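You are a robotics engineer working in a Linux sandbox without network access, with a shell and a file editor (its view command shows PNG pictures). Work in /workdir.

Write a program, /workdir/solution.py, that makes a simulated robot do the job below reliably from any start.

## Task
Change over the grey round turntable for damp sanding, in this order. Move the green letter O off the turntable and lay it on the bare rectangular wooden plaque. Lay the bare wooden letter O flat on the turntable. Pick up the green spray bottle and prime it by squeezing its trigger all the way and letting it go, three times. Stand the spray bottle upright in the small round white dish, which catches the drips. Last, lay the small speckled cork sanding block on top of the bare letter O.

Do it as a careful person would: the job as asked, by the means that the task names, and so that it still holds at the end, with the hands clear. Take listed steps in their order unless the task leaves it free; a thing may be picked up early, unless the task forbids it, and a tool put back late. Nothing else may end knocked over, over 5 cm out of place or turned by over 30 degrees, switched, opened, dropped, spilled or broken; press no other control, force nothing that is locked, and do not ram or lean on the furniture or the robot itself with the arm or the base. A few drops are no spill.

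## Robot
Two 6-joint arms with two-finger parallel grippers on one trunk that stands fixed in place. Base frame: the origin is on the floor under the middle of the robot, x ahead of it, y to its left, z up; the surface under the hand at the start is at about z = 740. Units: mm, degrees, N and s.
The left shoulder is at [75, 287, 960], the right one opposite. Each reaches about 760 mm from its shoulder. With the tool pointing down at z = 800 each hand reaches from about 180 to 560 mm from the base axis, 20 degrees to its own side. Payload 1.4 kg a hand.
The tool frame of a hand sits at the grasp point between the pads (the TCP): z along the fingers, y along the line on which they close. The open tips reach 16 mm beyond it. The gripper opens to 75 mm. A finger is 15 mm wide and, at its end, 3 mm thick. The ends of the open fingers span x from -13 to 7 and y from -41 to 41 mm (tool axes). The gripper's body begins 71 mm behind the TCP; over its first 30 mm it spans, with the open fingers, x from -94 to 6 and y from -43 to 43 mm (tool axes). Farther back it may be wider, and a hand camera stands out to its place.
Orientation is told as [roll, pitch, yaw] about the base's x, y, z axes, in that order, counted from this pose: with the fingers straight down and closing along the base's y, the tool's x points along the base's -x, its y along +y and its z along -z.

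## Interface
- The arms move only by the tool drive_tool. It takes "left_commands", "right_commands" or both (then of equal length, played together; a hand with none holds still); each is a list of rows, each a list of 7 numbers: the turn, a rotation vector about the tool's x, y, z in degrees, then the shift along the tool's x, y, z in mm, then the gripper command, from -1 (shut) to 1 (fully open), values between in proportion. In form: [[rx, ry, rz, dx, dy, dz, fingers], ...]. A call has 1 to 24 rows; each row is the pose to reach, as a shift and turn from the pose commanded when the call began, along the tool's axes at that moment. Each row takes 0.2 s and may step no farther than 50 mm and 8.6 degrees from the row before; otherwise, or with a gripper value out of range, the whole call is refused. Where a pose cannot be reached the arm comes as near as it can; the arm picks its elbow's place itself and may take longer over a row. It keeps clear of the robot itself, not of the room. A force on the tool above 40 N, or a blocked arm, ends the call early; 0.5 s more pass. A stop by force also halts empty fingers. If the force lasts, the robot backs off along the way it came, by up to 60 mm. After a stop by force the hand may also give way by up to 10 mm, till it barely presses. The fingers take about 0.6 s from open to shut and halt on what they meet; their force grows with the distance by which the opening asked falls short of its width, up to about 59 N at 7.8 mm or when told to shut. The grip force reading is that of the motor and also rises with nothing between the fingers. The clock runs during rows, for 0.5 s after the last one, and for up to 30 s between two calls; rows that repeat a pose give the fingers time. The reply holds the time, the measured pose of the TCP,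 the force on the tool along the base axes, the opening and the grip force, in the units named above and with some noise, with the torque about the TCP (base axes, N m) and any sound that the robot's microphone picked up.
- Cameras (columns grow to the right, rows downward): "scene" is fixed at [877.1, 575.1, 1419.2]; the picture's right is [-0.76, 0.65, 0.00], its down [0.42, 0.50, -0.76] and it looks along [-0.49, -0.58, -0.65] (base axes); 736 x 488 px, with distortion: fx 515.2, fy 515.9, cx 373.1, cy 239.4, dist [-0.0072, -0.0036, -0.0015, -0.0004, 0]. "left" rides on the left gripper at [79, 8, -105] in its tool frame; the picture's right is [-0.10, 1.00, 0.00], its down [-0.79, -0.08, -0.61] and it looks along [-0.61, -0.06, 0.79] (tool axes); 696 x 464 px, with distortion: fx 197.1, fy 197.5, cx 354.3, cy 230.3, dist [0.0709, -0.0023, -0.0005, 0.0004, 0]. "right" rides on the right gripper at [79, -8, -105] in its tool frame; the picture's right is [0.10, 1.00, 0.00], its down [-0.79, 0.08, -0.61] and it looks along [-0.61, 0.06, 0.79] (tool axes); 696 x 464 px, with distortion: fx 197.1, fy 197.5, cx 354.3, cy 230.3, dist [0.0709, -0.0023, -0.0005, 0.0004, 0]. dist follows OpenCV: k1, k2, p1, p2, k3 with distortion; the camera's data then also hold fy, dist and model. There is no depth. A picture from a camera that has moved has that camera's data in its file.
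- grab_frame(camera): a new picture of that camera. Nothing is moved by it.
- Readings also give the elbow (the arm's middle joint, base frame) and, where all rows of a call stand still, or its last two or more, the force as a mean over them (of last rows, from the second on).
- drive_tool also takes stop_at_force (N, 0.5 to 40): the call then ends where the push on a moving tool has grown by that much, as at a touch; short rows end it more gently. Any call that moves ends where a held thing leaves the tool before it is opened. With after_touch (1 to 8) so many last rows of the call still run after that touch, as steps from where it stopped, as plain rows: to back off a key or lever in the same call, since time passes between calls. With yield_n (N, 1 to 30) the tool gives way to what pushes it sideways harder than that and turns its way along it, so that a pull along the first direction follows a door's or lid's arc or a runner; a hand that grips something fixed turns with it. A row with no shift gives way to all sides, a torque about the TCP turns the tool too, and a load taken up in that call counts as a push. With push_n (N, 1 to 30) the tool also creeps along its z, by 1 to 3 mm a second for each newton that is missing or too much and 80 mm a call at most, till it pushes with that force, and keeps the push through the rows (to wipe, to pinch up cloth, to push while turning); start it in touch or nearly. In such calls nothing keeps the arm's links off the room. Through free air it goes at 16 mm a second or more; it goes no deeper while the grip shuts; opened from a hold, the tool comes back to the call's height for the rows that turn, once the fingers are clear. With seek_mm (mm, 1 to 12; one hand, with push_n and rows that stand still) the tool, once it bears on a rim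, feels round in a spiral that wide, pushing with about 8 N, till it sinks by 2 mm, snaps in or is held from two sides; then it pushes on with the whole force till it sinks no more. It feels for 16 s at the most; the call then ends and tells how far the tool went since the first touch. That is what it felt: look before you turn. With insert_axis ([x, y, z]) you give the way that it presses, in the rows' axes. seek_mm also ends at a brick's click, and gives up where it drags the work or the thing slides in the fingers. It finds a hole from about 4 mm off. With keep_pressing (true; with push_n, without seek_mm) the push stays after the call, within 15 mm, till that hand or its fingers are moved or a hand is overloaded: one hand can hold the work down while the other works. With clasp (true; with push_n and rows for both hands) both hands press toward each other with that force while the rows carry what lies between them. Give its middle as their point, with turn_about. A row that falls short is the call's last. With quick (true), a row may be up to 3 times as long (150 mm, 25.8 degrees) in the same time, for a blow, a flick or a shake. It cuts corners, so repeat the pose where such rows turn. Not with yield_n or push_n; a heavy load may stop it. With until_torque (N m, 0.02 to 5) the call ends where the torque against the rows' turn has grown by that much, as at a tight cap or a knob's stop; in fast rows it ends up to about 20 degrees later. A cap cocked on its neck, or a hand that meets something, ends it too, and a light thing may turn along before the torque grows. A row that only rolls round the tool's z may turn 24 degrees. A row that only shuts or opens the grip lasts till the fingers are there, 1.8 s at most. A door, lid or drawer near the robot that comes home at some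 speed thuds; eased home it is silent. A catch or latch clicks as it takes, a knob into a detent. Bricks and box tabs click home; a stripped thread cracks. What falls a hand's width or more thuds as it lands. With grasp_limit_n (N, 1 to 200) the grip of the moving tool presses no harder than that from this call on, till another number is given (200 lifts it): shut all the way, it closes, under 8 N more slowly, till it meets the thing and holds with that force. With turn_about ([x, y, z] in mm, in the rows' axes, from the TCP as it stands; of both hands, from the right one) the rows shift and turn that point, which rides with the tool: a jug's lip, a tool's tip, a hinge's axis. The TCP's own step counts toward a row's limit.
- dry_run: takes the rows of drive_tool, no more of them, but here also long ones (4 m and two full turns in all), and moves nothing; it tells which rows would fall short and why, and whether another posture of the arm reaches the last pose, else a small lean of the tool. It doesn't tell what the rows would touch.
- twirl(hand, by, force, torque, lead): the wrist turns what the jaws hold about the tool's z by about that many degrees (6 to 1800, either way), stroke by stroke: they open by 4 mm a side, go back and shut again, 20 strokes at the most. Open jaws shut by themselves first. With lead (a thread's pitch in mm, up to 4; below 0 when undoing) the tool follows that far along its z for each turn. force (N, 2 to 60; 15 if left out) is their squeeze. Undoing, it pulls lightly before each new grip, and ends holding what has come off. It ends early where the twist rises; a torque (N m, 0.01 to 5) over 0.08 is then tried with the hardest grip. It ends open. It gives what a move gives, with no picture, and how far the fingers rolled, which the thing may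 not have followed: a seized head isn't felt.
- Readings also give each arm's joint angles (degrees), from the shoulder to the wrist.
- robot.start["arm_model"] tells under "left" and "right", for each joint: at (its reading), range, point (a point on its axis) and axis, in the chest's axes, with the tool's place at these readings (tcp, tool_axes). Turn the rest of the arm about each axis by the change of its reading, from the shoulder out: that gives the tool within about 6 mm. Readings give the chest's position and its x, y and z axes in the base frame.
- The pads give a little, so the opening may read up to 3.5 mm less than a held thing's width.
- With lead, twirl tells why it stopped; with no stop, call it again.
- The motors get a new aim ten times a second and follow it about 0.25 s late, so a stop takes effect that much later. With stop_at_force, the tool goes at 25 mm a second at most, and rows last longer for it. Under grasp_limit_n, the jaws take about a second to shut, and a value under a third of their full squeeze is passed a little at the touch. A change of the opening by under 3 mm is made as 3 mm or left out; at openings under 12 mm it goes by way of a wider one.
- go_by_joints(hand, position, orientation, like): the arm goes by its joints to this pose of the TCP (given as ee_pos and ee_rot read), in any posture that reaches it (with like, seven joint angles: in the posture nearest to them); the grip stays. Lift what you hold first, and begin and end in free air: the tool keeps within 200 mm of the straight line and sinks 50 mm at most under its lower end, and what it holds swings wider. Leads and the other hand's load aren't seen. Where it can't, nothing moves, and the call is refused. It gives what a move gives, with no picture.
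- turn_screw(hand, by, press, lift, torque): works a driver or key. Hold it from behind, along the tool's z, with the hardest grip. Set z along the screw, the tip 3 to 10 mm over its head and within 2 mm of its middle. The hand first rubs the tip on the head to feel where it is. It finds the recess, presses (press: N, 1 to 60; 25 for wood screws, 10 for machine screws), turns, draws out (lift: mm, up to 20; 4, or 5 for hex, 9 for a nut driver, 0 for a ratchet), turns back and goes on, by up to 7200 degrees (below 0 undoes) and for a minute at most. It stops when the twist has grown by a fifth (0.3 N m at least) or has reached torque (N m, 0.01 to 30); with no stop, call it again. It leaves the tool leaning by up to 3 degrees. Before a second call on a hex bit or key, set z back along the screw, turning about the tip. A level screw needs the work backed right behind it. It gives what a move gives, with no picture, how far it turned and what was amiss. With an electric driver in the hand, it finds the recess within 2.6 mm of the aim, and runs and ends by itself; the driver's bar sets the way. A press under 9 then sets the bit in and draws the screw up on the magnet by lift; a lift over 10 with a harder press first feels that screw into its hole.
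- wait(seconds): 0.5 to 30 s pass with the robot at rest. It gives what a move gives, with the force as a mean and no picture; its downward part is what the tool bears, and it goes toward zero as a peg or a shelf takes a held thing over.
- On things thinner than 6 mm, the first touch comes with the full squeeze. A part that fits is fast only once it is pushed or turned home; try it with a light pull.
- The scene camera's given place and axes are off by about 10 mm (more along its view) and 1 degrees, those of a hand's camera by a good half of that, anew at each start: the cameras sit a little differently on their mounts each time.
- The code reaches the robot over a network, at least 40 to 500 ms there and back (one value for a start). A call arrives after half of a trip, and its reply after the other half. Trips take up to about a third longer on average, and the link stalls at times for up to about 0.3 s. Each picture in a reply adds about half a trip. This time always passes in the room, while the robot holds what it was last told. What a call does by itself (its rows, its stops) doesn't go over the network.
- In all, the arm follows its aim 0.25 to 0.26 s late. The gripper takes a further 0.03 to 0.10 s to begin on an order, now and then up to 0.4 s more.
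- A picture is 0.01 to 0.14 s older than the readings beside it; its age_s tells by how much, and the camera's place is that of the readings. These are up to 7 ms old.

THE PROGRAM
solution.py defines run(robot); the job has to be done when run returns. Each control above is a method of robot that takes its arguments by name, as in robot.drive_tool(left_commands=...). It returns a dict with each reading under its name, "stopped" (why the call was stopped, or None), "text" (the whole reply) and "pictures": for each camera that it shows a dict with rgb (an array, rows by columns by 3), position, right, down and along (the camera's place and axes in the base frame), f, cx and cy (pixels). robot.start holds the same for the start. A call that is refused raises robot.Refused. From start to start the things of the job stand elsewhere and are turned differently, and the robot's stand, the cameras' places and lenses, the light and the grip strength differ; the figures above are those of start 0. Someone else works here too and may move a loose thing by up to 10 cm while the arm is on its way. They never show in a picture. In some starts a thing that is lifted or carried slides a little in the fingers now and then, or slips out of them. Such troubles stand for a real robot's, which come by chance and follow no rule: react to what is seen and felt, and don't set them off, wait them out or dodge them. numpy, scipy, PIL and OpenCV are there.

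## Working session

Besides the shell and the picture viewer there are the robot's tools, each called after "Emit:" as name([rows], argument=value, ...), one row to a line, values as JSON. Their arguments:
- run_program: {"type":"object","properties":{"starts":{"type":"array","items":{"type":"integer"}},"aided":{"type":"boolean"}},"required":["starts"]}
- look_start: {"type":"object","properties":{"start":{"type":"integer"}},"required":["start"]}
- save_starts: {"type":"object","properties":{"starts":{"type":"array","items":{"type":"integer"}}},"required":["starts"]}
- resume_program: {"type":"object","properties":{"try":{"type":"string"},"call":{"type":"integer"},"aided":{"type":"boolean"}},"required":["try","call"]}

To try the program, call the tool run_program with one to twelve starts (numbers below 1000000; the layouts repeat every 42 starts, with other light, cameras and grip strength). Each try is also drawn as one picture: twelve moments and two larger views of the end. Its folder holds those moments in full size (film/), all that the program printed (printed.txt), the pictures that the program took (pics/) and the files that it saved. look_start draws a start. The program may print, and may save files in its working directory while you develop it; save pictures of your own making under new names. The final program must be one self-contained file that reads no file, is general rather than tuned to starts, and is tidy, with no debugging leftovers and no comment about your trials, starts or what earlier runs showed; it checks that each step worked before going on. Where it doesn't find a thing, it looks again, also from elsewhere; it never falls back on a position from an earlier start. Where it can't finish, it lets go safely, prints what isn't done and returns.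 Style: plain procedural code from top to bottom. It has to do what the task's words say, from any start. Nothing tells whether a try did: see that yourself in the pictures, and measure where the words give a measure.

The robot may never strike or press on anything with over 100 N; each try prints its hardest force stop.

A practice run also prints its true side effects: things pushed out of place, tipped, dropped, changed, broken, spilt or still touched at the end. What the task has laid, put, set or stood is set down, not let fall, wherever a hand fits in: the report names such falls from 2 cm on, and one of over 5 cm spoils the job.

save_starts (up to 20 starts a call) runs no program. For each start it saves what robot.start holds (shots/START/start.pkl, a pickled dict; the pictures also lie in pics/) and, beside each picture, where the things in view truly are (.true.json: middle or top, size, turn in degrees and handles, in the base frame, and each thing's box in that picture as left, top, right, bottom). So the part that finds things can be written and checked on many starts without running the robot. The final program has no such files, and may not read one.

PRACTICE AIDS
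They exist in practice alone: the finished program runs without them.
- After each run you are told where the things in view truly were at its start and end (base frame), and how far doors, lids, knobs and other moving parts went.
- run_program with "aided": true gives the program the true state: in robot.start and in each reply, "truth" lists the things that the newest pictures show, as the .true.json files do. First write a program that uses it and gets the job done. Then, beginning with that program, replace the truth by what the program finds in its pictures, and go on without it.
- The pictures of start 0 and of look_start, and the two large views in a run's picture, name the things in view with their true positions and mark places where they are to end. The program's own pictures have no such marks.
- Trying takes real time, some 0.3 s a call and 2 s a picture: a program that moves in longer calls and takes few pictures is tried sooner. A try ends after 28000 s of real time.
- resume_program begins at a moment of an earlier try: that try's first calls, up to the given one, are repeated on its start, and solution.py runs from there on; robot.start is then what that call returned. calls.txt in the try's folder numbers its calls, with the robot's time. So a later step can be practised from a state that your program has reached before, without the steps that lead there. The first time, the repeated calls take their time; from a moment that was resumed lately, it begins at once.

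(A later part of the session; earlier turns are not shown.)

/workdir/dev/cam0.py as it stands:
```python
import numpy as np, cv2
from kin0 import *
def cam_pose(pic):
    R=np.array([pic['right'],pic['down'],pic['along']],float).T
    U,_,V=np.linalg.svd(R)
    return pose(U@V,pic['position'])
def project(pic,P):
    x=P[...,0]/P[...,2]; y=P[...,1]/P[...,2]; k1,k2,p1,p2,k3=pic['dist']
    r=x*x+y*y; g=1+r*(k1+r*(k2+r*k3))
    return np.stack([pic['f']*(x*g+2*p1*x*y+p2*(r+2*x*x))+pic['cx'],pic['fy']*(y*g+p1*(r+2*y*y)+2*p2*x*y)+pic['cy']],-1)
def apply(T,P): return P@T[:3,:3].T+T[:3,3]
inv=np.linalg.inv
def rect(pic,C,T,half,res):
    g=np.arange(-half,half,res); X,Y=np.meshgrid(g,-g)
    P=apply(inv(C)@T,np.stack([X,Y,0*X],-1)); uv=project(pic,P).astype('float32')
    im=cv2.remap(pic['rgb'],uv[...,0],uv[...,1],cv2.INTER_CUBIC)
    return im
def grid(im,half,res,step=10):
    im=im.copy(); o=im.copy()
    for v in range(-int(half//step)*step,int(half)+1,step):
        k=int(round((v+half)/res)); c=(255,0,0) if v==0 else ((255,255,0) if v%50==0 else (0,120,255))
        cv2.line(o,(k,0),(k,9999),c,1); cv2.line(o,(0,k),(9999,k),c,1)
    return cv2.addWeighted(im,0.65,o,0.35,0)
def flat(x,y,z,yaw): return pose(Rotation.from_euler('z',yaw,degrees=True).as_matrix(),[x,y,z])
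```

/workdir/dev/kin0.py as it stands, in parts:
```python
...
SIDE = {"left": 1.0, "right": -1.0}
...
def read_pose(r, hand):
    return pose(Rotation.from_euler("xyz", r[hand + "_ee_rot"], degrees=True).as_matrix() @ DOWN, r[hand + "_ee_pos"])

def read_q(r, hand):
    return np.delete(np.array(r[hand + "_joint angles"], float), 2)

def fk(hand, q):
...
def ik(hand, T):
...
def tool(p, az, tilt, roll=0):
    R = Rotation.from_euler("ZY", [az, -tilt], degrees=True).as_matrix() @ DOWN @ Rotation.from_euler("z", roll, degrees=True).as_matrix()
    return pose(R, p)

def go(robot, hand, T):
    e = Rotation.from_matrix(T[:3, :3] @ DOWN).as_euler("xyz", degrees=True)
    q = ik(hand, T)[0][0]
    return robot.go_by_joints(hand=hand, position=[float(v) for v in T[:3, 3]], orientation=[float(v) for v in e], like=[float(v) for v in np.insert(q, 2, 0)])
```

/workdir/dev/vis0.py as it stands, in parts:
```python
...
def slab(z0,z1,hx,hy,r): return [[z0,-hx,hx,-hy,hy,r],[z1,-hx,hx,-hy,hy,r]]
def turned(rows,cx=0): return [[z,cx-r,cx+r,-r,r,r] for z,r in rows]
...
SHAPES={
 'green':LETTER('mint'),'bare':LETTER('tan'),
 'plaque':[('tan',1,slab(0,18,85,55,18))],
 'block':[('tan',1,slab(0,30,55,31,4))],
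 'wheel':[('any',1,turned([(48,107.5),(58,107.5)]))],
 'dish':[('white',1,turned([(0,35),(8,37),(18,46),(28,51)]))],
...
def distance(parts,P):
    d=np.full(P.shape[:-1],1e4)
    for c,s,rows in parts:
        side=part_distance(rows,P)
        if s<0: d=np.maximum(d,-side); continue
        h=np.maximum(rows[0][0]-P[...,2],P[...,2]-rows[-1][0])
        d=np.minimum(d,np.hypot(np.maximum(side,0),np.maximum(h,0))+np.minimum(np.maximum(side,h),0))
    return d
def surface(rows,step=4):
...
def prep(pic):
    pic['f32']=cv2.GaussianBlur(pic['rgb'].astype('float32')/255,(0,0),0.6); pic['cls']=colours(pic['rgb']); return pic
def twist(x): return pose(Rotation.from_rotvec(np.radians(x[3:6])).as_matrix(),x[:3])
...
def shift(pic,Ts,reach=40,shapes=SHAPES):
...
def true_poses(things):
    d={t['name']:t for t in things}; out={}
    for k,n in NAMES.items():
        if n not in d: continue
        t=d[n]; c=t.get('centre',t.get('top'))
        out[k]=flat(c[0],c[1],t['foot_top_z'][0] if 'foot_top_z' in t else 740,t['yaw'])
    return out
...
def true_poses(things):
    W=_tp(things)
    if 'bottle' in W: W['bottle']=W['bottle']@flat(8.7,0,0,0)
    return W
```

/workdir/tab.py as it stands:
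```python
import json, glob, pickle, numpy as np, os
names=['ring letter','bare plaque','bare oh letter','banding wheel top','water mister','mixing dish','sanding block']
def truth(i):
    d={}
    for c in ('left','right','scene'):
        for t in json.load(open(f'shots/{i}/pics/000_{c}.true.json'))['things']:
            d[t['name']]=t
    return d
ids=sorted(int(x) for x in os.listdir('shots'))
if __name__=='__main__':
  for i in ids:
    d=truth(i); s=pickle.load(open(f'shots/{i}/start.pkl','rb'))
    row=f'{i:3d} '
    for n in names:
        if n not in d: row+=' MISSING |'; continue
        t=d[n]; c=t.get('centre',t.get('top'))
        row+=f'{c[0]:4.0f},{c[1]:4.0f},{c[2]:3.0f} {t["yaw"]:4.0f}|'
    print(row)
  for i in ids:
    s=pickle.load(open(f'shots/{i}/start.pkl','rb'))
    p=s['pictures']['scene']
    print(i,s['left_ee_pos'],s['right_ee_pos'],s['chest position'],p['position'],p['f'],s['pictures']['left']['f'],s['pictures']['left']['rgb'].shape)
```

View /tmp/a.png

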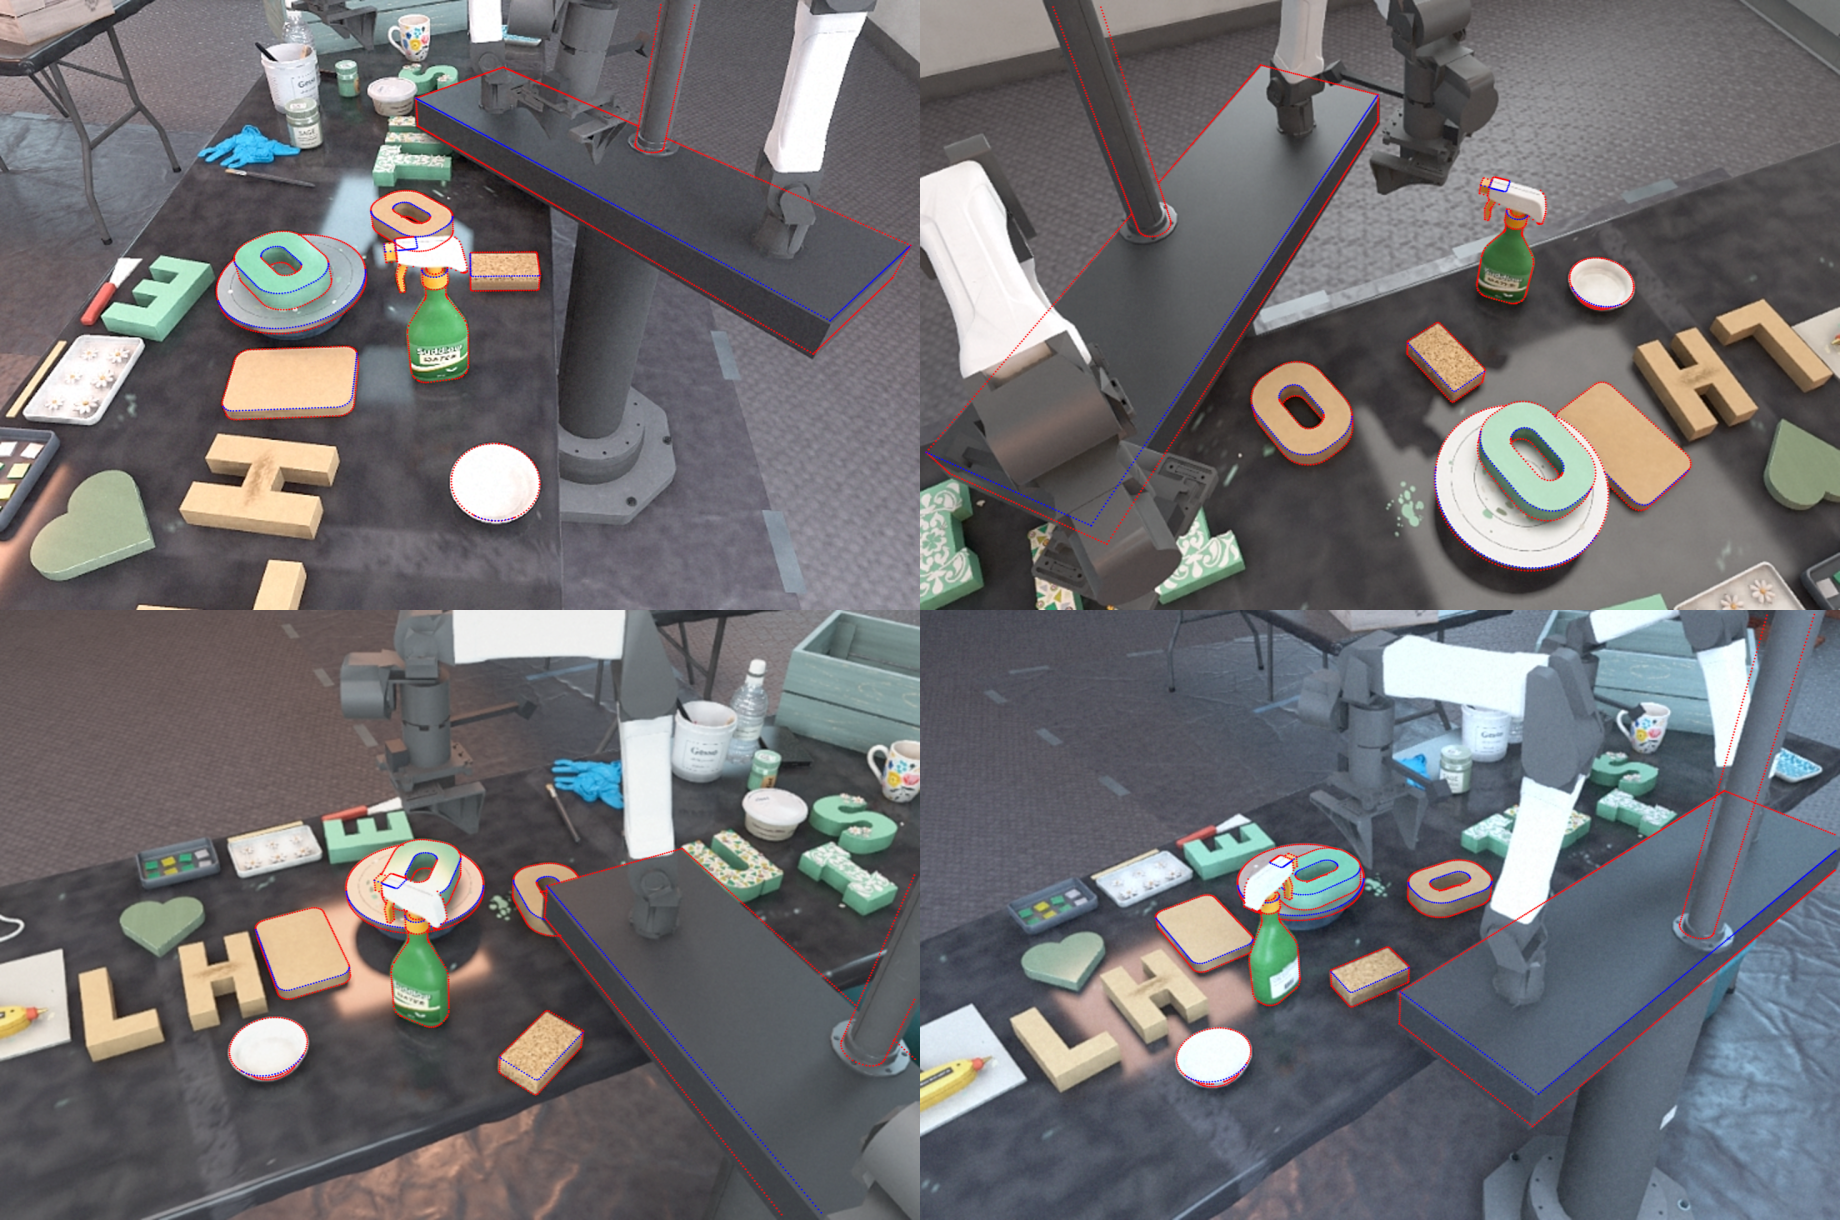

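```bash
cd /workdir && cat > dev/plan0.py <<'EOF'
from vis0 import *
def gripper(w):
    f=[[-85,-100,6,0,25],[-70,-100,6,0,25],[-55,-72,6,0,19],[-35,-50,6,0,12],[0,-19,6,0,5],[16,-5,6,0,2.5]]
    h=w/2
    return [('d',1,[[z,a,b,h+c,h+d,1] for z,a,b,c,d in f]),('d',1,[[z,a,b,-h-d,-h-c,1] for z,a,b,c,d in f]),
      ('d',1,[[-102,-95,6,-46,46,2],[-71,-95,6,-46,46,2]]),('d',1,turned([(-200,29),(-100,29)],-44)),
      ('d',1,[[-135,-95,-44,-17,17,2],[-100,-95,-44,-17,17,2]]),
      ('d',1,[[-138,-20,90,-12,12,2],[-116,-20,90,-12,12,2]]),('d',1,[[-148,76,94,-20,20,2],[-128,68,106,-20,20,2],[-105,76,94,-20,20,2]])]
def cloud(parts,step): return np.concatenate([surface(r,step)[0].reshape(-1,3) for c,s,r in parts if s>0])
def thin(P,d):
    return P[np.unique(np.round(P/d).astype(int),axis=0,return_index=True)[1]]
G75=gripper(75)
BODY=thin(cloud(G75,10),18); BODY=BODY[BODY[:,2]<-45]
def tips(w):
    P=cloud(gripper(w)[:2],7); return thin(P[P[:,2]>=-45],5)
SOLID=dict(SHAPES)
SOLID['wheel']=SHAPES['wheel']+[('d',1,turned([(0,76),(48,76)]))]
SOLID['beam']=[('any',1,[[800,-80,160,-430,430,0.1],[860,-80,160,-430,430,0.1]]),('d',1,turned([(860,30),(1500,30)],-20)),('d',1,turned([(0,70),(800,70)],0))]
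for n in ('aitch','ell','tee'): SOLID[n]=[('d',1,slab(0,31,55,75,2))]
def world(P,W,skip=()):
    d=P[...,2]-740
    for n,T in W.items():
        if n in skip: continue
        d=np.minimum(d,distance(SOLID[n],(P-T[:3,3])@T[:3,:3]))
    return d
def clearance(hand,T,q,W,w,target):
    P=np.einsum('nij,kj->nki',T[:,:3,:3],BODY)+T[:,None,:3,3]
    c=world(P,W).min(1)
    J=fk(hand,q)[1]; t=np.linspace(0,1,8)[:,None]
    A=np.concatenate([J[:,k,None]*(1-t)+J[:,k+1,None]*t for k in range(3)],1)
    c=np.minimum(c,world(A[:,2:],W).min(1)-38)
    sh=np.array([60,300*SIDE[hand],0]); 
    c=np.minimum(c,np.where(P[...,2]<1010,np.hypot(P[...,0]-sh[0],P[...,1]-sh[1])-55,999).min(1))
    P=np.einsum('nij,kj->nki',T[:,:3,:3],tips(w))+T[:,None,:3,3]
    return c,world(P,W,[target]).min(1)
def letter_grasps():
    G=[];info=[]
    pts=[((37,y),90) for y in (-20,-10,0,10,20)]+[((37*np.cos(np.radians(a))*(1+0.035*np.sin(np.radians(2*a))),21+37*np.sin(np.radians(a))*(1+0.035*np.sin(np.radians(2*a)))),90+a) for a in range(15,180,15)]
    for flip in (0,180):
      for (x,y),a in pts:
        for d in (0,180):
          for t in range(-20,66,5):
            T=flat(0,0,0,flip)@tool([x,y,0],a+d,t)
            lo=apply(T,np.array([[6,0,16],[-5,0,16.]]))[:,2].min()
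            T[2,3]=7-lo
            G.append(T); info.append((x,y,a,t))
    return np.array(G),np.array(info)
def block_grasps():
    G=[];info=[]
    for x in (-25,0,25):
        for d in (0,180):
          for t in range(-20,66,5):
            T=tool([x,0,0],d,t); lo=apply(T,np.array([[6,0,16],[-5,0,16.]]))[:,2].min(); T[2,3]=7-lo
            G.append(T); info.append((x,0,d,t))
    return np.array(G),np.array(info)
def score(hand,T,W,w,target,lift=50):
    """smallest of the margins (ik margin, body clearance)"""
    q,m=ik(hand,T); U=T.copy(); U[:,2,3]+=lift; m=np.minimum(m,ik(hand,U)[1]+3)
    out=np.full((len(T),2),-99.); out[:,0]=m
    k=m>0
    if k.any():
        c,f=clearance(hand,T[k],q[k],W,w,target); out[k,1]=np.where(f>2,c,np.minimum(c,f-2))
    return out
EOF
cat > /tmp/t.py <<'EOF'
import sys; sys.path.insert(0,'dev'); sys.path.insert(0,'.')
from plan0 import *
out=pickle.load(open('dev/scenecams.pkl','rb'))
LG,LI=letter_grasps(); BG,BI=block_grasps()
keep=distance(SHAPES['bare'],np.einsum('nij,kj->nki',LG[:,:3,:3],tips(56))+LG[:,None,:3,3]).min(1)
print(len(LG),(keep>3).sum()); k=(keep>3); LG,LI=LG[k],LI[k]
def best(W,name,G,I,goals,w):
    res=[]
    for hand in SIDE:
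        a=score(hand,W[name]@G,W,w,name); sa=np.minimum(a[:,0]*2,a[:,1]); k=np.where(sa>0)[0]
        if not len(k): res.append(f'{hand[0]} nopick'); continue
        W2={n:T for n,T in W.items() if n!=name}
        B=np.array([score(hand,g@G[k],W2,w,name) for g in goals]); sb=np.minimum(B[...,0]*2,B[...,1])
        s=np.minimum(sa[k],sb); gi,j=np.unravel_index(s.argmax(),s.shape)
        res.append(f'{hand[0]} {s.max():4.0f} t{I[k[j],3]:3.0f}')
    return ' '.join(f'{r:12s}' for r in res)
for i in range(42):
    if i not in out: continue
    W=dict(out[i][1]); W['beam']=np.eye(4)
    r=[best(W,'green',LG,LI,[W['plaque']@flat(0,0,18,90+d) for d in (0,180)],56)]
    r+=[best(W,'green',LG,LI,[W['plaque']@flat(0,0,18,90+d) for d in range(0,360,30)],56)]
    W['green']=W['plaque']@flat(0,0,18,90)
    r+=[best(W,'bare',LG,LI,[W['wheel']@flat(0,0,58,d) for d in range(0,360,30)],56)]
    W['bare']=W['wheel']@flat(0,0,58,0); W['bottle']=W['dish']@flat(0,0,10,0)
    r+=[best(W,'block',BG,BI,[W['wheel']@flat(0,0,89,d) for d in range(0,360,15)],75)]
    print(i,' | '.join(r),flush=True)
EOF
time python3 /tmp/t.py
```

```text
1152 314
0 l nopick     r -195 t 65  | l nopick     r   13 t 50  | l  -99 t 40  r   42 t 20  | l    6 t 55  r   39 t 30 
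1 l   -7 t 55  r -429 t 45  | l   21 t 50  r -200 t 40  | l   18 t 40  r   29 t 40  | l   32 t 45  r   32 t 45 
2 l   -5 t 65  r -113 t 65  | l   -5 t 65  r   21 t 50  | l  -99 t 50  r   42 t 20  | l  -99 t 55  r   10 t-15 
3 l nopick     r -168 t 65  | l nopick     r   -1 t 60  | l  -99 t 45  r   42 t 20  | l    6 t 55  r nopick    
4 l nopick     r -242 t 65  | l nopick     r  -99 t 55  | l  -99 t 50  r   37 t 30  | l    6 t 55  r   37 t 35 
5 l  -15 t 65  r -135 t 60  | l   -5 t 65  r   10 t 60  | l  -99 t 40  r   42 t 20  | l    6 t 55  r   39 t 30 
6 l   10 t 60  r   -6 t 60  | l   10 t 60  r   -6 t 60  | l  -99 t 50  r   20 t 50  | l    6 t 55  r   20 t 50 
7 l nopick     r   -6 t 50  | l nopick     r   30 t 40  | l nopick     r   44 t 15  | l nopick     r   37 t 30 
8 l   19 t 50  r  -99 t 55  | l   19 t 50  r  -99 t 55  | l   30 t 40  r   29 t 40  | l   32 t 45  r   32 t 45 
9 l nopick     r -101 t 65  | l nopick     r   20 t 50  | l nopick     r   42 t 20  | l  -99 t 55  r   36 t 35 
10 l  -99 t 60  r  -99 t 50  | l  -99 t 60  r   -1 t 60  | l  -99 t 50  r   42 t 20  | l    6 t 55  r   42 t 25 
11 l   21 t 50  r  -99 t 45  | l   21 t 50  r   21 t 50  | l  -99 t 40  r   42 t 20  | l    6 t 55  r   42 t 25 
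12 l   39 t 25  r nopick     | l   40 t 25  r nopick     | l   44 t 15  r -274 t 55  | l   44 t 20  r nopick    
13 l   23 t 45  r nopick     | l   31 t 25  r nopick     | l   44 t 15  r -196 t 55  | l   39 t 30  r nopick    
14 l nopick     r -113 t 65  | l nopick     r  -99 t 65  | l nopick     r   37 t 30  | l    6 t 55  r   37 t 35 
15 l  -99 t 50  r  -99 t 40  | l  -99 t 50  r    8 t 40  | l  -99 t 50  r   44 t 15  | l  -99 t 45  r   44 t 20 
16 l nopick     r nopick     | l nopick     r nopick     | l nopick     r   20 t 50  | l nopick     r   20 t 50 
17 l nopick     r -213 t 45  | l nopick     r    9 t 60  | l  -99 t 50  r   42 t 20  | l  -99 t 45  r   39 t 30 
18 l   -0 t 60  r -159 t 65  | l   -0 t 60  r    4 t 60  | l  -99 t 55  r   30 t 40  | l    6 t 55  r   42 t 25 
19 l nopick     r  -99 t 45  | l nopick     r   -1 t 60  | l  -99 t 40  r   42 t 20  | l    6 t 55  r   42 t 25 
20 l  -16 t 50  r -171 t 65  | l   -9 t 50  r   10 t 60  | l  -99 t 40  r   42 t 20  | l  -99 t 55  r   19 t-20 
21 l   40 t 25  r nopick     | l   42 t 20  r nopick     | l   47 t  0  r -216 t 55  | l   40 t-20  r nopick    
22 l nopick     r -119 t 40  | l nopick     r   10 t 60  | l  -99 t 40  r   42 t 20  | l    6 t 55  r   42 t 25 
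23 l nopick     r -241 t 40  | l nopick     r  -99 t 60  | l  -99 t 40  r   37 t 30  | l    6 t 55  r   16 t 40 
24 l nopick     r -162 t 40  | l nopick     r    2 t 55  | l  -99 t 50  r   42 t 20  | l    6 t 55  r   42 t 25 
25 l nopick     r  -99 t 65  | l nopick     r    1 t 60  | l nopick     r    6 t 55  | l    6 t 55  r   20 t 50 
26 l   40 t 15  r nopick     | l   44 t 15  r nopick     | l   47 t  0  r -135 t 55  | l   47 t 10  r -106 t 55 
27 l  -33 t 60  r  -99 t 40  | l    5 t 60  r   21 t 35  | l  -99 t 50  r   43 t 15  | l    6 t 55  r   41 t 25 
29 l  -99 t 60  r -182 t 40  | l  -99 t 60  r  -99 t 40  | l  -99 t 45  r   42 t 20  | l    6 t 55  r   42 t 25 
30 l nopick     r -181 t 65  | l nopick     r   -5 t 65  | l  -99 t 40  r   40 t 25  | l    6 t 55  r   42 t 25 
31 l nopick     r -109 t 60  | l nopick     r  -99 t 50  | l  -99 t 50  r   37 t 30  | l    6 t 55  r   32 t 40 
32 l   35 t 30  r nopick     | l   35 t 30  r nopick     | l   44 t 15  r -274 t 55  | l   31 t-20  r -293 t 55 
33 l   44 t 10  r nopick     | l   46 t  5  r nopick     | l   47 t  0  r -135 t 55  | l   44 t 20  r -106 t 55 
34 l nopick     r -180 t 45  | l nopick     r  -99 t 40  | l  -99 t 40  r   42 t 20  | l    6 t 55  r   35 t 35 
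35 l   34 t 35  r   -7 t 65  | l   34 t 35  r   10 t 60  | l nopick     r   28 t 40  | l   32 t 45  r   28 t 45 
36 l nopick     r   44 t 15  | l nopick     r   47 t  0  | l nopick     r   34 t-10  | l nopick     r   46 t -5 
37 l nopick     r  -99 t 60  | l nopick     r    2 t 55  | l -110 t 55  r   30 t 40  | l  -99 t 55  r   39 t 30 
38 l nopick     r   -6 t 55  | l nopick     r   21 t 50  | l -181 t 40  r   44 t 15  | l  -99 t 55  r   44 t 20 
39 l   34 t 35  r nopick     | l   34 t 35  r nopick     | l   42 t 20  r -196 t 55  | l   22 t-20  r nopick    
40 l   40 t 25  r nopick     | l   42 t 20  r nopick     | l   47 t  0  r -135 t 55  | l   47 t 10  r -106 t 55 
41 l   40 t 25  r nopick     | l   42 t 20  r nopick     | l   47 t  0  r -135 t 55  | l   39 t 20  r nopick    
real	0m34.345s
user	0m33.975s
sys	0m0.116s
```

```bash
cd /workdir && cat > dev/explore2.py <<'EOF'

LOG = []
def snap(robot, r, cams, tag):
    for c in cams:
        g = robot.grab_frame(camera=c)
        LOG.append(dict(tag=tag, cam=c, pic=g['pictures'][c], read={k: v for k, v in r.items() if k not in ('pictures', 'text', 'truth')}))

def visit(robot, hand, T, cams, tag):
    try:
        go(robot, hand, T)
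    except robot.Refused as e:
        print(tag, 'refused', e); return
    r = robot.wait(seconds=0.5)
    snap(robot, r, cams, tag)
    return r

def run(robot):
    rng = np.random.default_rng(int(abs(robot.start['left_ee_pos'][0]) * 10))
    things = robot.start['truth']
    mid = np.mean([t['centre'][:2] for t in things if t['name'] in ('ring letter', 'bare oh letter', 'sanding block', 'water mister')], 0)
    for hand in SIDE:
        visit(robot, hand, tool([230, 480 * SIDE[hand], 1080], 40 * SIDE[hand], 20), [], 'park')
    for hand in SIDE:
        n = 0
        while n < 20:
            q = rng.uniform([-55, -30, 14, -20, 45, -100], [55, 70, 150, 85, 135, 100])
            T, J = fk(hand, q); T = T[0]
            cam = T[:3, :3] @ [79, 0, -115] + T[:3, 3]; view = T[:3, :3] @ [-0.45, 0, 0.89]
            d = np.r_[mid, 780] - cam
            if not 1030 < T[2, 3] < 1120 or cam[2] < 1030 or T[0, 3] < 230 or cam[0] < 170 or T[1, 3] * SIDE[hand] < -150 or view @ d / np.linalg.norm(d) < 0.88:
                continue
            visit(robot, hand, T, [hand], f'{hand}{n}'); n += 1
        visit(robot, hand, tool([230, 480 * SIDE[hand], 1080], 40 * SIDE[hand], 20), [], 'park')
    pickle.dump((things, LOG), open('log.pkl', 'wb'))
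    if abs(robot.start['left_ee_pos'][0] - 259.4) < 0.3:
        for tilt in (50, 60, 75, 90):
            T = tool([620, -400, 900], -10, tilt)
            visit(robot, 'right', T, [], 'a')
            rows = [[0, 0, 0, *[float(v) for v in T[:3, :3].T @ [0, 0, -8 * k]], 1] for k in range(1, 22)]
            r = robot.drive_tool(right_commands=rows, stop_at_force=8)
            print(tilt, r['stopped'], r['right_ee_pos'], r['right_ee_rot'], r['right_contact_force'], r['right_ft_torque'])
            r = robot.wait(seconds=0.5); print(r['right_ee_pos'], r['right_contact_force'])
            snap(robot, r, ['right'], f'touch{tilt}')
            r = robot.drive_tool(right_commands=[[0, 0, 0, *[float(v) for v in T[:3, :3].T @ [0, 0, 20 * k]], 1] for k in range(1, 4)])
            print(r['right_ee_pos'], r['right_ee_rot'])
    pickle.dump((things, LOG), open('log.pkl', 'wb'))
EOF
cat dev/kin0.py dev/explore2.py > solution.py
```

```text
(no output)
```

Emit:
run_program(starts=[0,1,8,11], aided=true)

```text
start 0: the program ran to its end; ended at 156 s after 152 calls; force stops 0; side effects: none; picture: runs/006_start0/film.png
truly, at the start (base frame, mm): ring letter middle [608.0, -172.0, 813.0], turned 1.0 degrees; bare plaque middle [688.0, -22.0, 749.0], turned -38.0 degrees; bare oh letter middle [337.0, -218.0, 755.0], turned 6.0 degrees; banding wheel top top [601.0, -163.0, 798.0], turned -135.0 degrees; water mister middle [524.0, 80.0, 852.0], turned 149.0 degrees; small spray bottle trigger middle [550.0, 64.0, 920.0], turned to -0.0 degrees (shut 0.0, open 20.0); mixing dish middle [591.0, 282.0, 754.0], turned -137.0 degrees; sanding block middle [311.0, -3.0, 755.0], turned 140.0 degrees; jar lid middle [319.0, -624.0, 819.0], turned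 160.0 degrees; stencilled tee letter middle [222.0, -365.0, 755.0], turned -135.0 degrees; mosaic letter middle [135.0, -457.0, 755.0], turned -135.0 degrees; sage paint jar middle [319.0, -624.0, 782.0], turned 160.0 degrees; tub lid middle [81.0, -632.0, 789.0], turned 171.0 degrees; grey paintbrush middle [457.0, -532.0, 746.0], turned -57.0 degrees; filler tub middle [81.0, -632.0, 765.0], turned 171.0 degrees; crumpled glove middle [423.0, -648.0, 746.0]
truly, at the end (base frame, mm): ring letter middle [608.0, -172.0, 813.0], turned 1.0 degrees; bare plaque middle [688.0, -22.0, 749.0], turned -38.0 degrees; bare oh letter middle [337.0, -218.0, 755.0], turned 6.0 degrees; banding wheel top top [601.0, -163.0, 798.0], turned -135.0 degrees; water mister middle [524.0, 80.0, 852.0], turned 149.0 degrees; small spray bottle trigger middle [550.0, 64.0, 920.0], turned to -0.0 degrees (shut 0.0, open 20.0); mixing dish middle [591.0, 282.0, 754.0], turned -137.0 degrees; sanding block middle [311.0, -3.0, 755.0], turned 140.0 degrees; plain mint letter middle [760.0, -307.0, 755.0], turned -55.0 degrees; grey paintbrush middle [457.0, -532.0, 746.0], turned -57.0 degrees; plastic spatula middle [815.0, -394.0, 747.0], turned -131.0 degrees; banding wheel head middle [601.0, -163.0, 792.0], turned to 0.0 degrees (shut 0.0, open 360.0); banding wheel middle [601.0, -163.0, 762.0], turned -135.0 degrees; clay daisy middle [854.0, -232.0, 747.0], turned -85.0 degrees; clay daisy middle [885.0, -263.0, 746.0], turned -10.0 degrees; crumpled glove middle [423.0, -648.0, 746.0]
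truly, parts that move: small spray bottle trigger turns from 0 (shut) to 20 (open) degrees: -0 at the start, -0 to -0 on the way, -0 at the end; banding wheel head turns from 0 (shut) to 360 (open) degrees: 0 at the start, 0 to 0 on the way, 0 at the end
50 stopped in row 21 (right hand): the force on the tool changed by as much as was asked; the commanded pose now lies on the row's line, as far along as the tool got [622.0, -399.1, 755.5] [0.2, -50.6, -9.6] [2.6, -0.1, -0.4] [0.05, 0.12, 0.01]
[621.9, -398.7, 755.3] [-1.0, 0.5, -0.4]
[617.7, -398.4, 803.6] [0.2, -49.0, -9.8]
60 stopped in row 18 (right hand): the force on the tool changed by as much as was asked; the commanded pose now lies on the row's line, as far along as the tool got [618.3, -399.1, 766.7] [0.1, -59.7, -10.0] [-1.3, 0.7, 0.4] [-0.02, -0.06, 0.02]
[618.3, -399.5, 766.7] [-2.3, 0.1, -0.4]
[618.0, -399.8, 819.6] [0.1, -59.1, -10.0]
75 stopped in row 13 (right hand): the force on the tool changed by as much as was asked; the commanded pose now lies on the row's line, as far along as the tool got [618.2, -399.4, 806.4] [-0.2, -74.9, -9.7] [-0.7, 0.7, 0.7] [-0.01, 0.07, -0.04]
[618.3, -399.5, 806.4] [-1.5, 1.4, 1.6]
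[620.1, -400.4, 862.6] [-0.2, -74.8, -9.8]
solution.py:98: UserWarning: Gimbal lock detected. Setting third angle to zero since it is not possible to uniquely determine all angles.
  visit(robot, 'right', T, [], 'a')
90 stopped in row 10 (right hand): the force on the tool changed by as much as was asked; the commanded pose now lies on the row's line, as far along as the tool got [622.0, -399.9, 844.7] [-175.1, -88.7, 165.1] [0.6, 0.6, -1.4] [0.08, 0.41, -0.08]
[621.2, -400.1, 844.0] [3.3, -0.7, -2.5]
[620.3, -400.3, 899.4] [-128.1, -90.0, 118.1]

start 1: the program ran to its end; ended at 170 s after 128 calls; force stops 0; side effects: none; picture: runs/006_start1/film.png
truly, at the start (base frame, mm): ring letter middle [626.0, 18.0, 813.0], turned -170.0 degrees; bare plaque middle [670.0, 169.0, 749.0], turned 9.0 degrees; bare oh letter middle [507.0, -190.0, 755.0], turned -83.0 degrees; banding wheel top top [640.0, 10.0, 798.0], turned -90.0 degrees; water mister middle [445.0, 98.0, 852.0], turned 96.0 degrees; small spray bottle trigger middle [448.0, 67.0, 920.0], turned to -0.0 degrees (shut 0.0, open 20.0); mixing dish middle [419.0, 363.0, 754.0], turned 143.0 degrees; sanding block middle [293.0, -114.0, 755.0], turned 82.0 degrees; mosaic letter middle [518.0, -527.0, 755.0], turned -90.0 degrees; stencilled tee letter middle [515.0, -401.0, 755.0], turned -90.0 degrees; stencilled serif letter middle [413.0, -693.0, 755.0], turned -90.0 degrees; bare aitch letter middle [590.0, 335.0, 755.0], turned -93.0 degrees
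truly, at the end (base frame, mm): ring letter middle [626.0, 18.0, 813.0], turned -170.0 degrees; bare plaque middle [670.0, 169.0, 749.0], turned 9.0 degrees; bare oh letter middle [507.0, -190.0, 755.0], turned -83.0 degrees; banding wheel top top [640.0, 10.0, 798.0], turned -90.0 degrees; water mister middle [445.0, 98.0, 852.0], turned 96.0 degrees; small spray bottle trigger middle [448.0, 67.0, 920.0], turned to -0.0 degrees (shut 0.0, open 20.0); mixing dish middle [419.0, 363.0, 754.0], turned 143.0 degrees; sanding block middle [293.0, -114.0, 755.0], turned 82.0 degrees; stencilled serif letter middle [413.0, -693.0, 755.0], turned -90.0 degrees; mosaic letter middle [518.0, -527.0, 755.0], turned -90.0 degrees
truly, parts that move: small spray bottle trigger turns from 0 (shut) to 20 (open) degrees: -0 at the start, -0 to -0 on the way, -0 at the end; banding wheel head turns from 0 (shut) to 360 (open) degrees: -0 at the start, -0 to -0 on the way, -0 at the end

start 8: the program ran to its end; ended at 121 s after 128 calls; force stops 0; side effects: none; picture: runs/006_start8/film.png
truly, at the start (base frame, mm): ring letter middle [666.0, -17.0, 813.0], turned 93.0 degrees; bare plaque middle [627.0, 164.0, 749.0], turned 172.0 degrees; bare oh letter middle [422.0, -186.0, 755.0], turned -10.0 degrees; banding wheel top top [640.0, 10.0, 798.0], turned -90.0 degrees; water mister middle [277.0, 10.0, 852.0], turned 52.0 degrees; small spray bottle trigger middle [258.0, -14.0, 920.0], turned to -0.0 degrees (shut 0.0, open 20.0); mixing dish middle [411.0, 385.0, 754.0], turned -104.0 degrees; sanding block middle [412.0, 95.0, 755.0], turned 21.0 degrees; bare aitch letter middle [590.0, 335.0, 755.0], turned -93.0 degrees; banding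 wheel head middle [640.0, 10.0, 792.0], turned to 0.0 degrees (shut 0.0, open 360.0)
truly, at the end (base frame, mm): ring letter middle [666.0, -17.0, 813.0], turned 93.0 degrees; bare plaque middle [627.0, 164.0, 749.0], turned 172.0 degrees; bare oh letter middle [422.0, -186.0, 755.0], turned -10.0 degrees; banding wheel top top [640.0, 10.0, 798.0], turned -90.0 degrees; water mister middle [277.0, 10.0, 852.0], turned 52.0 degrees; small spray bottle trigger middle [258.0, -14.0, 920.0], turned to -0.0 degrees (shut 0.0, open 20.0); mixing dish middle [411.0, 385.0, 754.0], turned -104.0 degrees; sanding block middle [412.0, 95.0, 755.0], turned 21.0 degrees; mosaic letter middle [518.0, -527.0, 755.0], turned -90.0 degrees; stencilled serif letter middle [413.0, -693.0, 755.0], turned -90.0 degrees; stencilled tee letter middle [515.0, -401.0, 755.0], turned -90.0 degrees
truly, parts that move: small spray bottle trigger turns from 0 (shut) to 20 (open) degrees: -0 at the start, -0 to -0 on the way, -0 at the end; banding wheel head turns from 0 (shut) to 360 (open) degrees: 0 at the start, 0 to 0 on the way, 0 at the end

start 11: the program ran to its end; ended at 137 s after 128 calls; force stops 0; side effects: none; picture: runs/006_start11/film.png
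truly, at the start (base frame, mm): ring letter middle [574.0, -153.0, 813.0], turned 46.0 degrees; bare plaque middle [673.0, 10.0, 749.0], turned 115.0 degrees; bare oh letter middle [383.0, -136.0, 755.0], turned -147.0 degrees; banding wheel top top [601.0, -163.0, 798.0], turned -135.0 degrees; water mister middle [429.0, 80.0, 852.0], turned 77.0 degrees; small spray bottle trigger middle [422.0, 50.0, 920.0], turned to -0.0 degrees (shut 0.0, open 20.0); mixing dish middle [721.0, 262.0, 754.0], turned 127.0 degrees; sanding block middle [304.0, 13.0, 755.0], turned -91.0 degrees; stencilled tee letter middle [222.0, -365.0, 755.0], turned -135.0 degrees; banding wheel head middle [601.0, -163.0, 792.0], turned to -0.0 degrees (shut 0.0, open 360.0); banding wheel middle [601.0, -163.0, 762.0], turned -135.0 degrees; mosaic letter middle [135.0, -457.0, 755.0], turned -135.0 degrees
truly, at the end (base frame, mm): ring letter middle [574.0, -153.0, 813.0], turned 46.0 degrees; bare plaque middle [673.0, 10.0, 749.0], turned 115.0 degrees; bare oh letter middle [383.0, -136.0, 755.0], turned -147.0 degrees; banding wheel top top [601.0, -163.0, 798.0], turned -135.0 degrees; water mister middle [429.0, 80.0, 852.0], turned 77.0 degrees; small spray bottle trigger middle [422.0, 50.0, 920.0], turned to -0.0 degrees (shut 0.0, open 20.0); mixing dish middle [721.0, 262.0, 754.0], turned 127.0 degrees; sanding block middle [304.0, 13.0, 755.0], turned -91.0 degrees; jar lid middle [319.0, -624.0, 819.0], turned 160.0 degrees; stencilled tee letter middle [222.0, -365.0, 755.0], turned -135.0 degrees; mosaic letter middle [135.0, -457.0, 755.0], turned -135.0 degrees; sage paint jar middle [319.0, -624.0, 782.0], turned 160.0 degrees; tub lid middle [81.0, -632.0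, 789.0], turned 171.0 degrees; filler tub middle [81.0, -632.0, 765.0], turned 171.0 degrees; black paintbrush middle [262.0, -789.0, 829.0], turned -174.0 degrees; grey paintbrush middle [457.0, -532.0, 746.0], turned -57.0 degrees
truly, parts that move: small spray bottle trigger turns from 0 (shut) to 20 (open) degrees: -0 at the start, -0 to -0 on the way, -0 at the end; banding wheel head turns from 0 (shut) to 360 (open) degrees: -0 at the start, -0 to -0 on the way, -0 at the end
```

```bash
cd /workdir && cat > dev/fitlog.py <<'EOF'
import sys; sys.path.insert(0,'dev'); sys.path.insert(0,'.')
from plan0 import *; from mont import *
from tab import truth
np.set_printoptions(precision=1,suppress=True,linewidth=200)
def job(i):
    things,L=pickle.load(open(f'runs/006_start{i}/log.pkl','rb'))
    W=true_poses(truth(i).values()); out=[]; last={}
    for l in L:
        if l['tag'].startswith('touch'): continue
        hand=l['cam']; p=prep(l['pic']); C=cam_pose(p); M=inv(read_pose(l['read'],hand))@C
        place=lambda x:{n:inv(C@twist(x))@T for n,T in W.items()}
        best=None
        starts=[np.zeros(6)]+([last[hand]] if hand in last else [])
        for x in starts:
            s,a,b=shift(p,place(x),32)
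            x=x+np.array([0,0,0,np.degrees(b/p['f'])*0.8,-np.degrees(a/p['f'])*0.8,0])
            x,sc,obs=fit(p,place,x,[25,25,25,6,6,6],reaches=(20,20,14,12,8,8,5,3,2,2),extra=[(G75,inv(M))])
            if best is None or sc>best[1]: best=(x,sc,sum(len(o[0]) for o in obs.values()))
        if best[1]>0.25: last[hand]=best[0]
        out.append(dict(hand=hand,q=read_q(l['read'],hand),T=read_pose(l['read'],hand),C=C,M=M,x=best[0],sc=best[1],n=best[2]))
    return out
if __name__=='__main__':
    from multiprocessing import Pool
    R=dict(zip((0,1,8,11),Pool(2).map(job,(0,1,8,11))))
    pickle.dump(R,open('dev/errdata.pkl','wb'))
    for o in R[0]: print(o['hand'][0],o['q'],o['x'],round(o['sc'],2),o['n'])
EOF
export OMP_NUM_THREADS=1 OPENBLAS_NUM_THREADS=1; time python3 dev/fitlog.py
```

```text
l [ 36.8  -8.8 124.   10.3  53.7  83.9] [ -6.  -14.9 -31.3  -1.   -5.7  -2.7] 0.26 1282
l [ 51.2  -4.4 101.9  60.6 115.  -25.7] [-33.3   9.9  -8.6  -6.4   7.1  -3.6] 0.34 1312
l [28.2 33.3 45.  84.9 61.7 67.4] [  4.4 -15.4 -21.1  -3.5  -6.5  -3.8] 0.37 1359
l [ 18.7   7.9  85.4  61.5  89.5 -28.4] [-18.7  -1.5 -10.8  -7.2   5.2  -0.2] 0.38 1321
l [ 41.8   4.9  86.1  75.6 108.6 -78.5] [-21.5  21.1  -8.2  -1.1   9.4  -0.4] 0.36 1332
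l [  5.4 -19.8 100.2  77.5  80.9 -81. ] [-14.4   8.  -15.7  -1.1   7.7   3.5] 0.37 1368
l [ 44.3 -16.2 123.   25.  120.2 -65.7] [-16.3  20.1 -21.8  -2.6   9.6  -2.1] 0.31 1339
l [ 5.5 14.8 92.  37.6 48.5 99.3] [ 12.4   1.7 -31.5   0.8  -5.8  -2.1] 0.33 1308
l [37.9  7.6 86.8 56.5 66.2 50.7] [-11.8 -15.  -17.3  -4.8  -4.2  -3.5] 0.28 1455
l [ 40.9 -18.  102.1  62.9  93.4 -45.3] [-25.1  14.   -4.5  -5.8   7.2   0.3] 0.4 1351
l [ -8.5   4.9  90.3  68.2  48.5 -16.8] [ -0.8  -5.7 -14.5  -5.7  -0.    2.8] 0.41 1157
l [ -6.8 -28.  118.8  49.3  57.4 -72.1] [ -8.8  14.3 -22.3  -1.9   5.2   5.1] 0.42 1228
l [34.7 63.  17.1 73.6 54.9 92.8] [-138.   -39.9   54.1   -0.7    9.1    0.9] 0.08 944
l [ 30.3 -18.  109.2  63.   71.2 -97.4] [-19.2  18.5   0.8   1.2   5.8   2.9] 0.43 801
l [ 24.2  -1.7 110.6  25.6  49.8  63.5] [ -5.6 -12.1 -26.4  -2.6  -5.5  -1.8] 0.29 1270
l [48.5 19.  63.4 76.7 77.4 60.1] [-13.6 -17.5 -18.   -4.1  -4.1  -5.4] 0.31 1489
l [18.8 -2.8 90.8 63.1 73.  51.8] [ -6.   -4.8 -20.8  -4.8  -4.1  -4.6] 0.36 1106
l [ -0.5 -12.7 104.2  52.5  60.4 -46. ] [-11.3   6.5 -16.1  -5.1   3.9   3.8] 0.41 1166
l [  9.1 -16.7 104.8  77.1  81.4 -58.2] [-14.6  -1.  -10.   -4.2   6.9   2.5] 0.32 1351
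l [-12.6  -3.6  97.   84.4  55.8  24.5] [ 11.6  -8.5 -10.8  -6.3  -2.8  -0.5] 0.4 1358
r [ 27.2  -9.3 100.6  66.4 117.  -55.1] [-4.9  5.8  0.7 -1.3 -0.1 -0.3] 0.28 1467
r [ 30.1  -6.5 102.4  62.2  76.4  83.5] [-7.5  5.2 -0.6 -0.7  0.3 -0.1] 0.36 1483
r [12.1 27.7 65.4 81.5 49.7 99.5] [-8.1  5.7 -0.3 -0.4  0.3 -0.5] 0.29 1422
r [ 39.7 -29.1 119.   49.9  95.3 -20.5] [-1.7  6.5  1.3 -1.  -0.1 -0.5] 0.38 1151
r [ 5.5 -6.  80.6 80.1 76.9 25. ] [-6.2  3.4 -1.7 -1.1  0.4 -0.3] 0.42 1315
r [ 49.4 -17.3 102.4  73.9  93.1 -59.4] [-2.   7.8  3.3 -1.  -0.5 -0.5] 0.43 949
r [ -6.5  23.2  66.8  68.5  78.9 -94.8] [-4.1  5.2 -0.1 -0.9 -0.5 -0.7] 0.35 1471
r [-16.9 -22.4 112.4  67.7  76.  -94.1] [-4.7  6.6 -0.3 -1.  -0.5 -0.9] 0.34 1405
r [ 27.4 -12.8 100.3  64.1 101.   -8.5] [-4.5  5.3 -0.8 -1.1  0.1 -0. ] 0.32 1352
r [ 11.4 -11.9  99.   71.8 100.2 -93.3] [-4.4  7.1  0.6 -1.2 -0.5 -0.8] 0.27 1476
r [-26.9  -4.8 103.7  73.3  50.6  78.2] [-7.2  7.  -1.9 -0.3  0.4 -0.4] 0.43 1069
r [ 30.  -27.  109.9  74.1 105.  -52.6] [-3.9  5.9  0.3 -1.3 -0.3 -0.2] 0.35 1467
r [ 38.5  36.2  39.9  83.1 111.4 -82.1] [-3.4  5.8  2.3 -1.  -0.4 -0.4] 0.43 1409
r [ 9.  -6.8 98.4 53.6 69.2 74. ] [-6.   4.1 -2.5 -0.7  0.2 -0.5] 0.4 1318
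r [ 11.7  10.6  81.2  80.9  56.5 -30.8] [-3.8  4.2  0.5 -1.3 -0.3 -0.7] 0.37 1215
r [-31.7 -24.6 112.5  78.5  62.6 -97. ] [-4.5  6.  -0.4 -1.  -0.5 -1.1] 0.33 1368
r [ 33.7 -13.  110.9  44.3 117.4 -78.1] [-5.2  7.   1.3 -1.1 -0.2 -0.5] 0.35 1459
r [ 6.4  3.  76.6 84.3 87.7 -4.1] [-4.7  3.9 -0.4 -1.2  0.2 -0.2] 0.4 1430
r [ 54.4 -20.  106.5  61.5 104.  -55.9] [-3.   7.9  2.4 -1.  -0.3 -0.4] 0.42 998
r [-11.6 -21.4 102.6  75.9  57.6 -94.7] [-5.5  8.8  0.5 -0.9 -0.3 -0.9] 0.38 1341
real	2m55.322s
user	5m42.101s
sys	0m1.417s
```

```bash
cd /workdir && cat > /tmp/t.py <<'EOF'
import sys; sys.path.insert(0,'dev'); sys.path.insert(0,'.')
from plan0 import *
from scipy.optimize import least_squares
np.set_printoptions(precision=1,suppress=True,linewidth=200)
R=pickle.load(open('dev/errdata.pkl','rb'))
def untw(T): return np.concatenate([T[...,:3,3],np.degrees(Rotation.from_matrix(T[...,:3,:3]).as_rotvec())],-1)
for i in R:
  for hand in SIDE:
    O=[o for o in R[i] if o['hand']==hand and o['sc']>0.22]
    q=np.array([ik(hand,o['T'])[0][0] for o in O]); M=np.array([o['M'] for o in O]); C=np.array([o['C']@twist(o['x']) for o in O])
    qc=q-np.array([0,10,90,55,90,0])
    models={'off':lambda x:x[:6],'off+scale':lambda x:x[:6]+x[6:12]*qc/100}
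    for name,f in models.items():
        def res(x):
            r=untw(inv(fk(hand,q+f(x[6:]))[0]@M@twist(x[:6]))@C)*[1,1,1,4,4,4]
            return np.r_[r.ravel(),x[:3]/4,x[3:6]/.5,x[6:]/5]
        s=least_squares(res,np.zeros(18),loss='soft_l1',f_scale=3)
        r=res(s.x)[:len(O)*6].reshape(-1,6)/[1,1,1,4,4,4]
        print(i,hand,len(O),name,s.x[:6],s.x[6:12],s.x[12:] if name!='off' else '','rms',np.sqrt((r**2).mean(0)))
EOF
python3 /tmp/t.py
```

```text
0 left 19 off [ -1.9   9.8 -19.2  -0.2  -0.3  -0.4] [ 1.9 -4.9  6.3 -9.8  1.2  4.8]  rms [6.7 7.9 5.4 0.5 0.5 0.5]
0 left 19 off+scale [ -1.8   7.  -16.9  -0.4  -0.8  -0.7] [ 1.1 -5.2  6.3 -8.9  1.8  4.8] [ 4.6  0.6 -5.  -3.4  1.1 -0.5] rms [5.2 4.1 4.9 0.8 0.7 0.8]
0 right 20 off [-4.4  6.2  0.1 -0.7 -0.4 -0.1] [ 0.1 -0.4  0.5 -0.4 -0.3 -0.4]  rms [1.  1.4 1.2 0.1 0.2 0.1]
0 right 20 off+scale [-4.5  5.8  0.7 -0.7 -0.4 -0.1] [ 0.  -0.6  0.5 -0.1 -0.4 -0.4] [ 0.4 -0.2 -1.  -1.2 -0.3 -0. ] rms [0.9 1.1 1.  0.2 0.1 0.1]
1 left 19 off [ 2.7 -2.6  1.9 -0.8  0.4  0.2] [-0.1 -0.3  1.5 -1.3 -0.9  2. ]  rms [1.5 2.  1.3 0.3 0.3 0.2]
1 left 19 off+scale [ 2.8 -3.1  3.2 -0.8  0.3  0.1] [-0.3 -0.5  1.5 -1.  -0.9  2. ] [ 0.8  1.1 -0.2 -0.8  0.5 -0. ] rms [1.3 1.5 1.1 0.3 0.3 0.2]
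1 right 20 off [  5.3   2.9 -10.8  -0.3   0.2  -0. ] [ 1.1 -0.9  1.3 -1.6  1.8 -0.2]  rms [1.8 2.3 1.7 0.3 0.3 0.3]
1 right 20 off+scale [ 5.2  2.4 -9.3 -0.3  0.2 -0. ] [ 0.9 -1.   1.2 -1.2  1.8 -0.2] [ 0.7  1.1 -0.8 -0.9  0.3  0. ] rms [1.6 1.8 1.3 0.3 0.2 0.3]
8 left 20 off [-1.8 -2.2 -1.  -0.5 -0.2 -0.1] [-0.5  0.8 -0.7  1.1 -0.6 -1.5]  rms [1.5 1.5 1.7 0.2 0.2 0.1]
8 left 20 off+scale [-1.9 -1.6 -2.1 -0.5 -0.2 -0. ] [-0.3  1.  -0.7  0.9 -0.6 -1.5] [-0.8 -0.2  0.9  0.2 -0.1 -0.1] rms [1.3 1.2 1.4 0.2 0.2 0.2]
8 right 20 off [ 0.3 -7.5  1.9 -0.1  0.1  0.1] [-1.   2.2 -2.3  4.1 -0.3  0.1]  rms [2.8 4.1 2.8 0.3 0.3 0.3]
8 right 20 off+scale [ 0.6 -6.3  0.2  0.  -0.1 -0.1] [-0.6  2.5 -2.3  3.7 -0.4  0.2] [-1.5 -0.5  1.6  0.8 -0.7 -0. ] rms [2.5 3.3 1.8 0.4 0.5 0.3]
11 left 20 off [ 1.4  1.8  1.5 -0.4  0.2  0.1] [ 0.1  0.8 -0.5  1.4  0.9 -1. ]  rms [1.9 1.7 1.1 0.3 0.2 0.2]
11 left 20 off+scale [ 1.3  2.   1.4 -0.4  0.2  0.1] [ 0.2  0.9 -0.6  1.3  0.9 -0.9] [-0.3  0.6  1.7  1.1  0.1  0.1] rms [1.4 1.5 1.  0.3 0.3 0.2]
11 right 20 off [ 1.5  0.4  1.6 -0.3 -0.  -0.1] [-0.4  1.1 -0.9  1.6 -0.6 -3.1]  rms [1.4 1.2 1.3 0.3 0.2 0.2]
11 right 20 off+scale [ 1.6  0.7  0.7 -0.3 -0.1 -0.2] [-0.3  1.3 -0.9  1.4 -0.6 -3. ] [-0.7 -0.2  0.7  0.6  0.4 -0.1] rms [1.2 0.8 1.1 0.2 0.2 0.3]
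```

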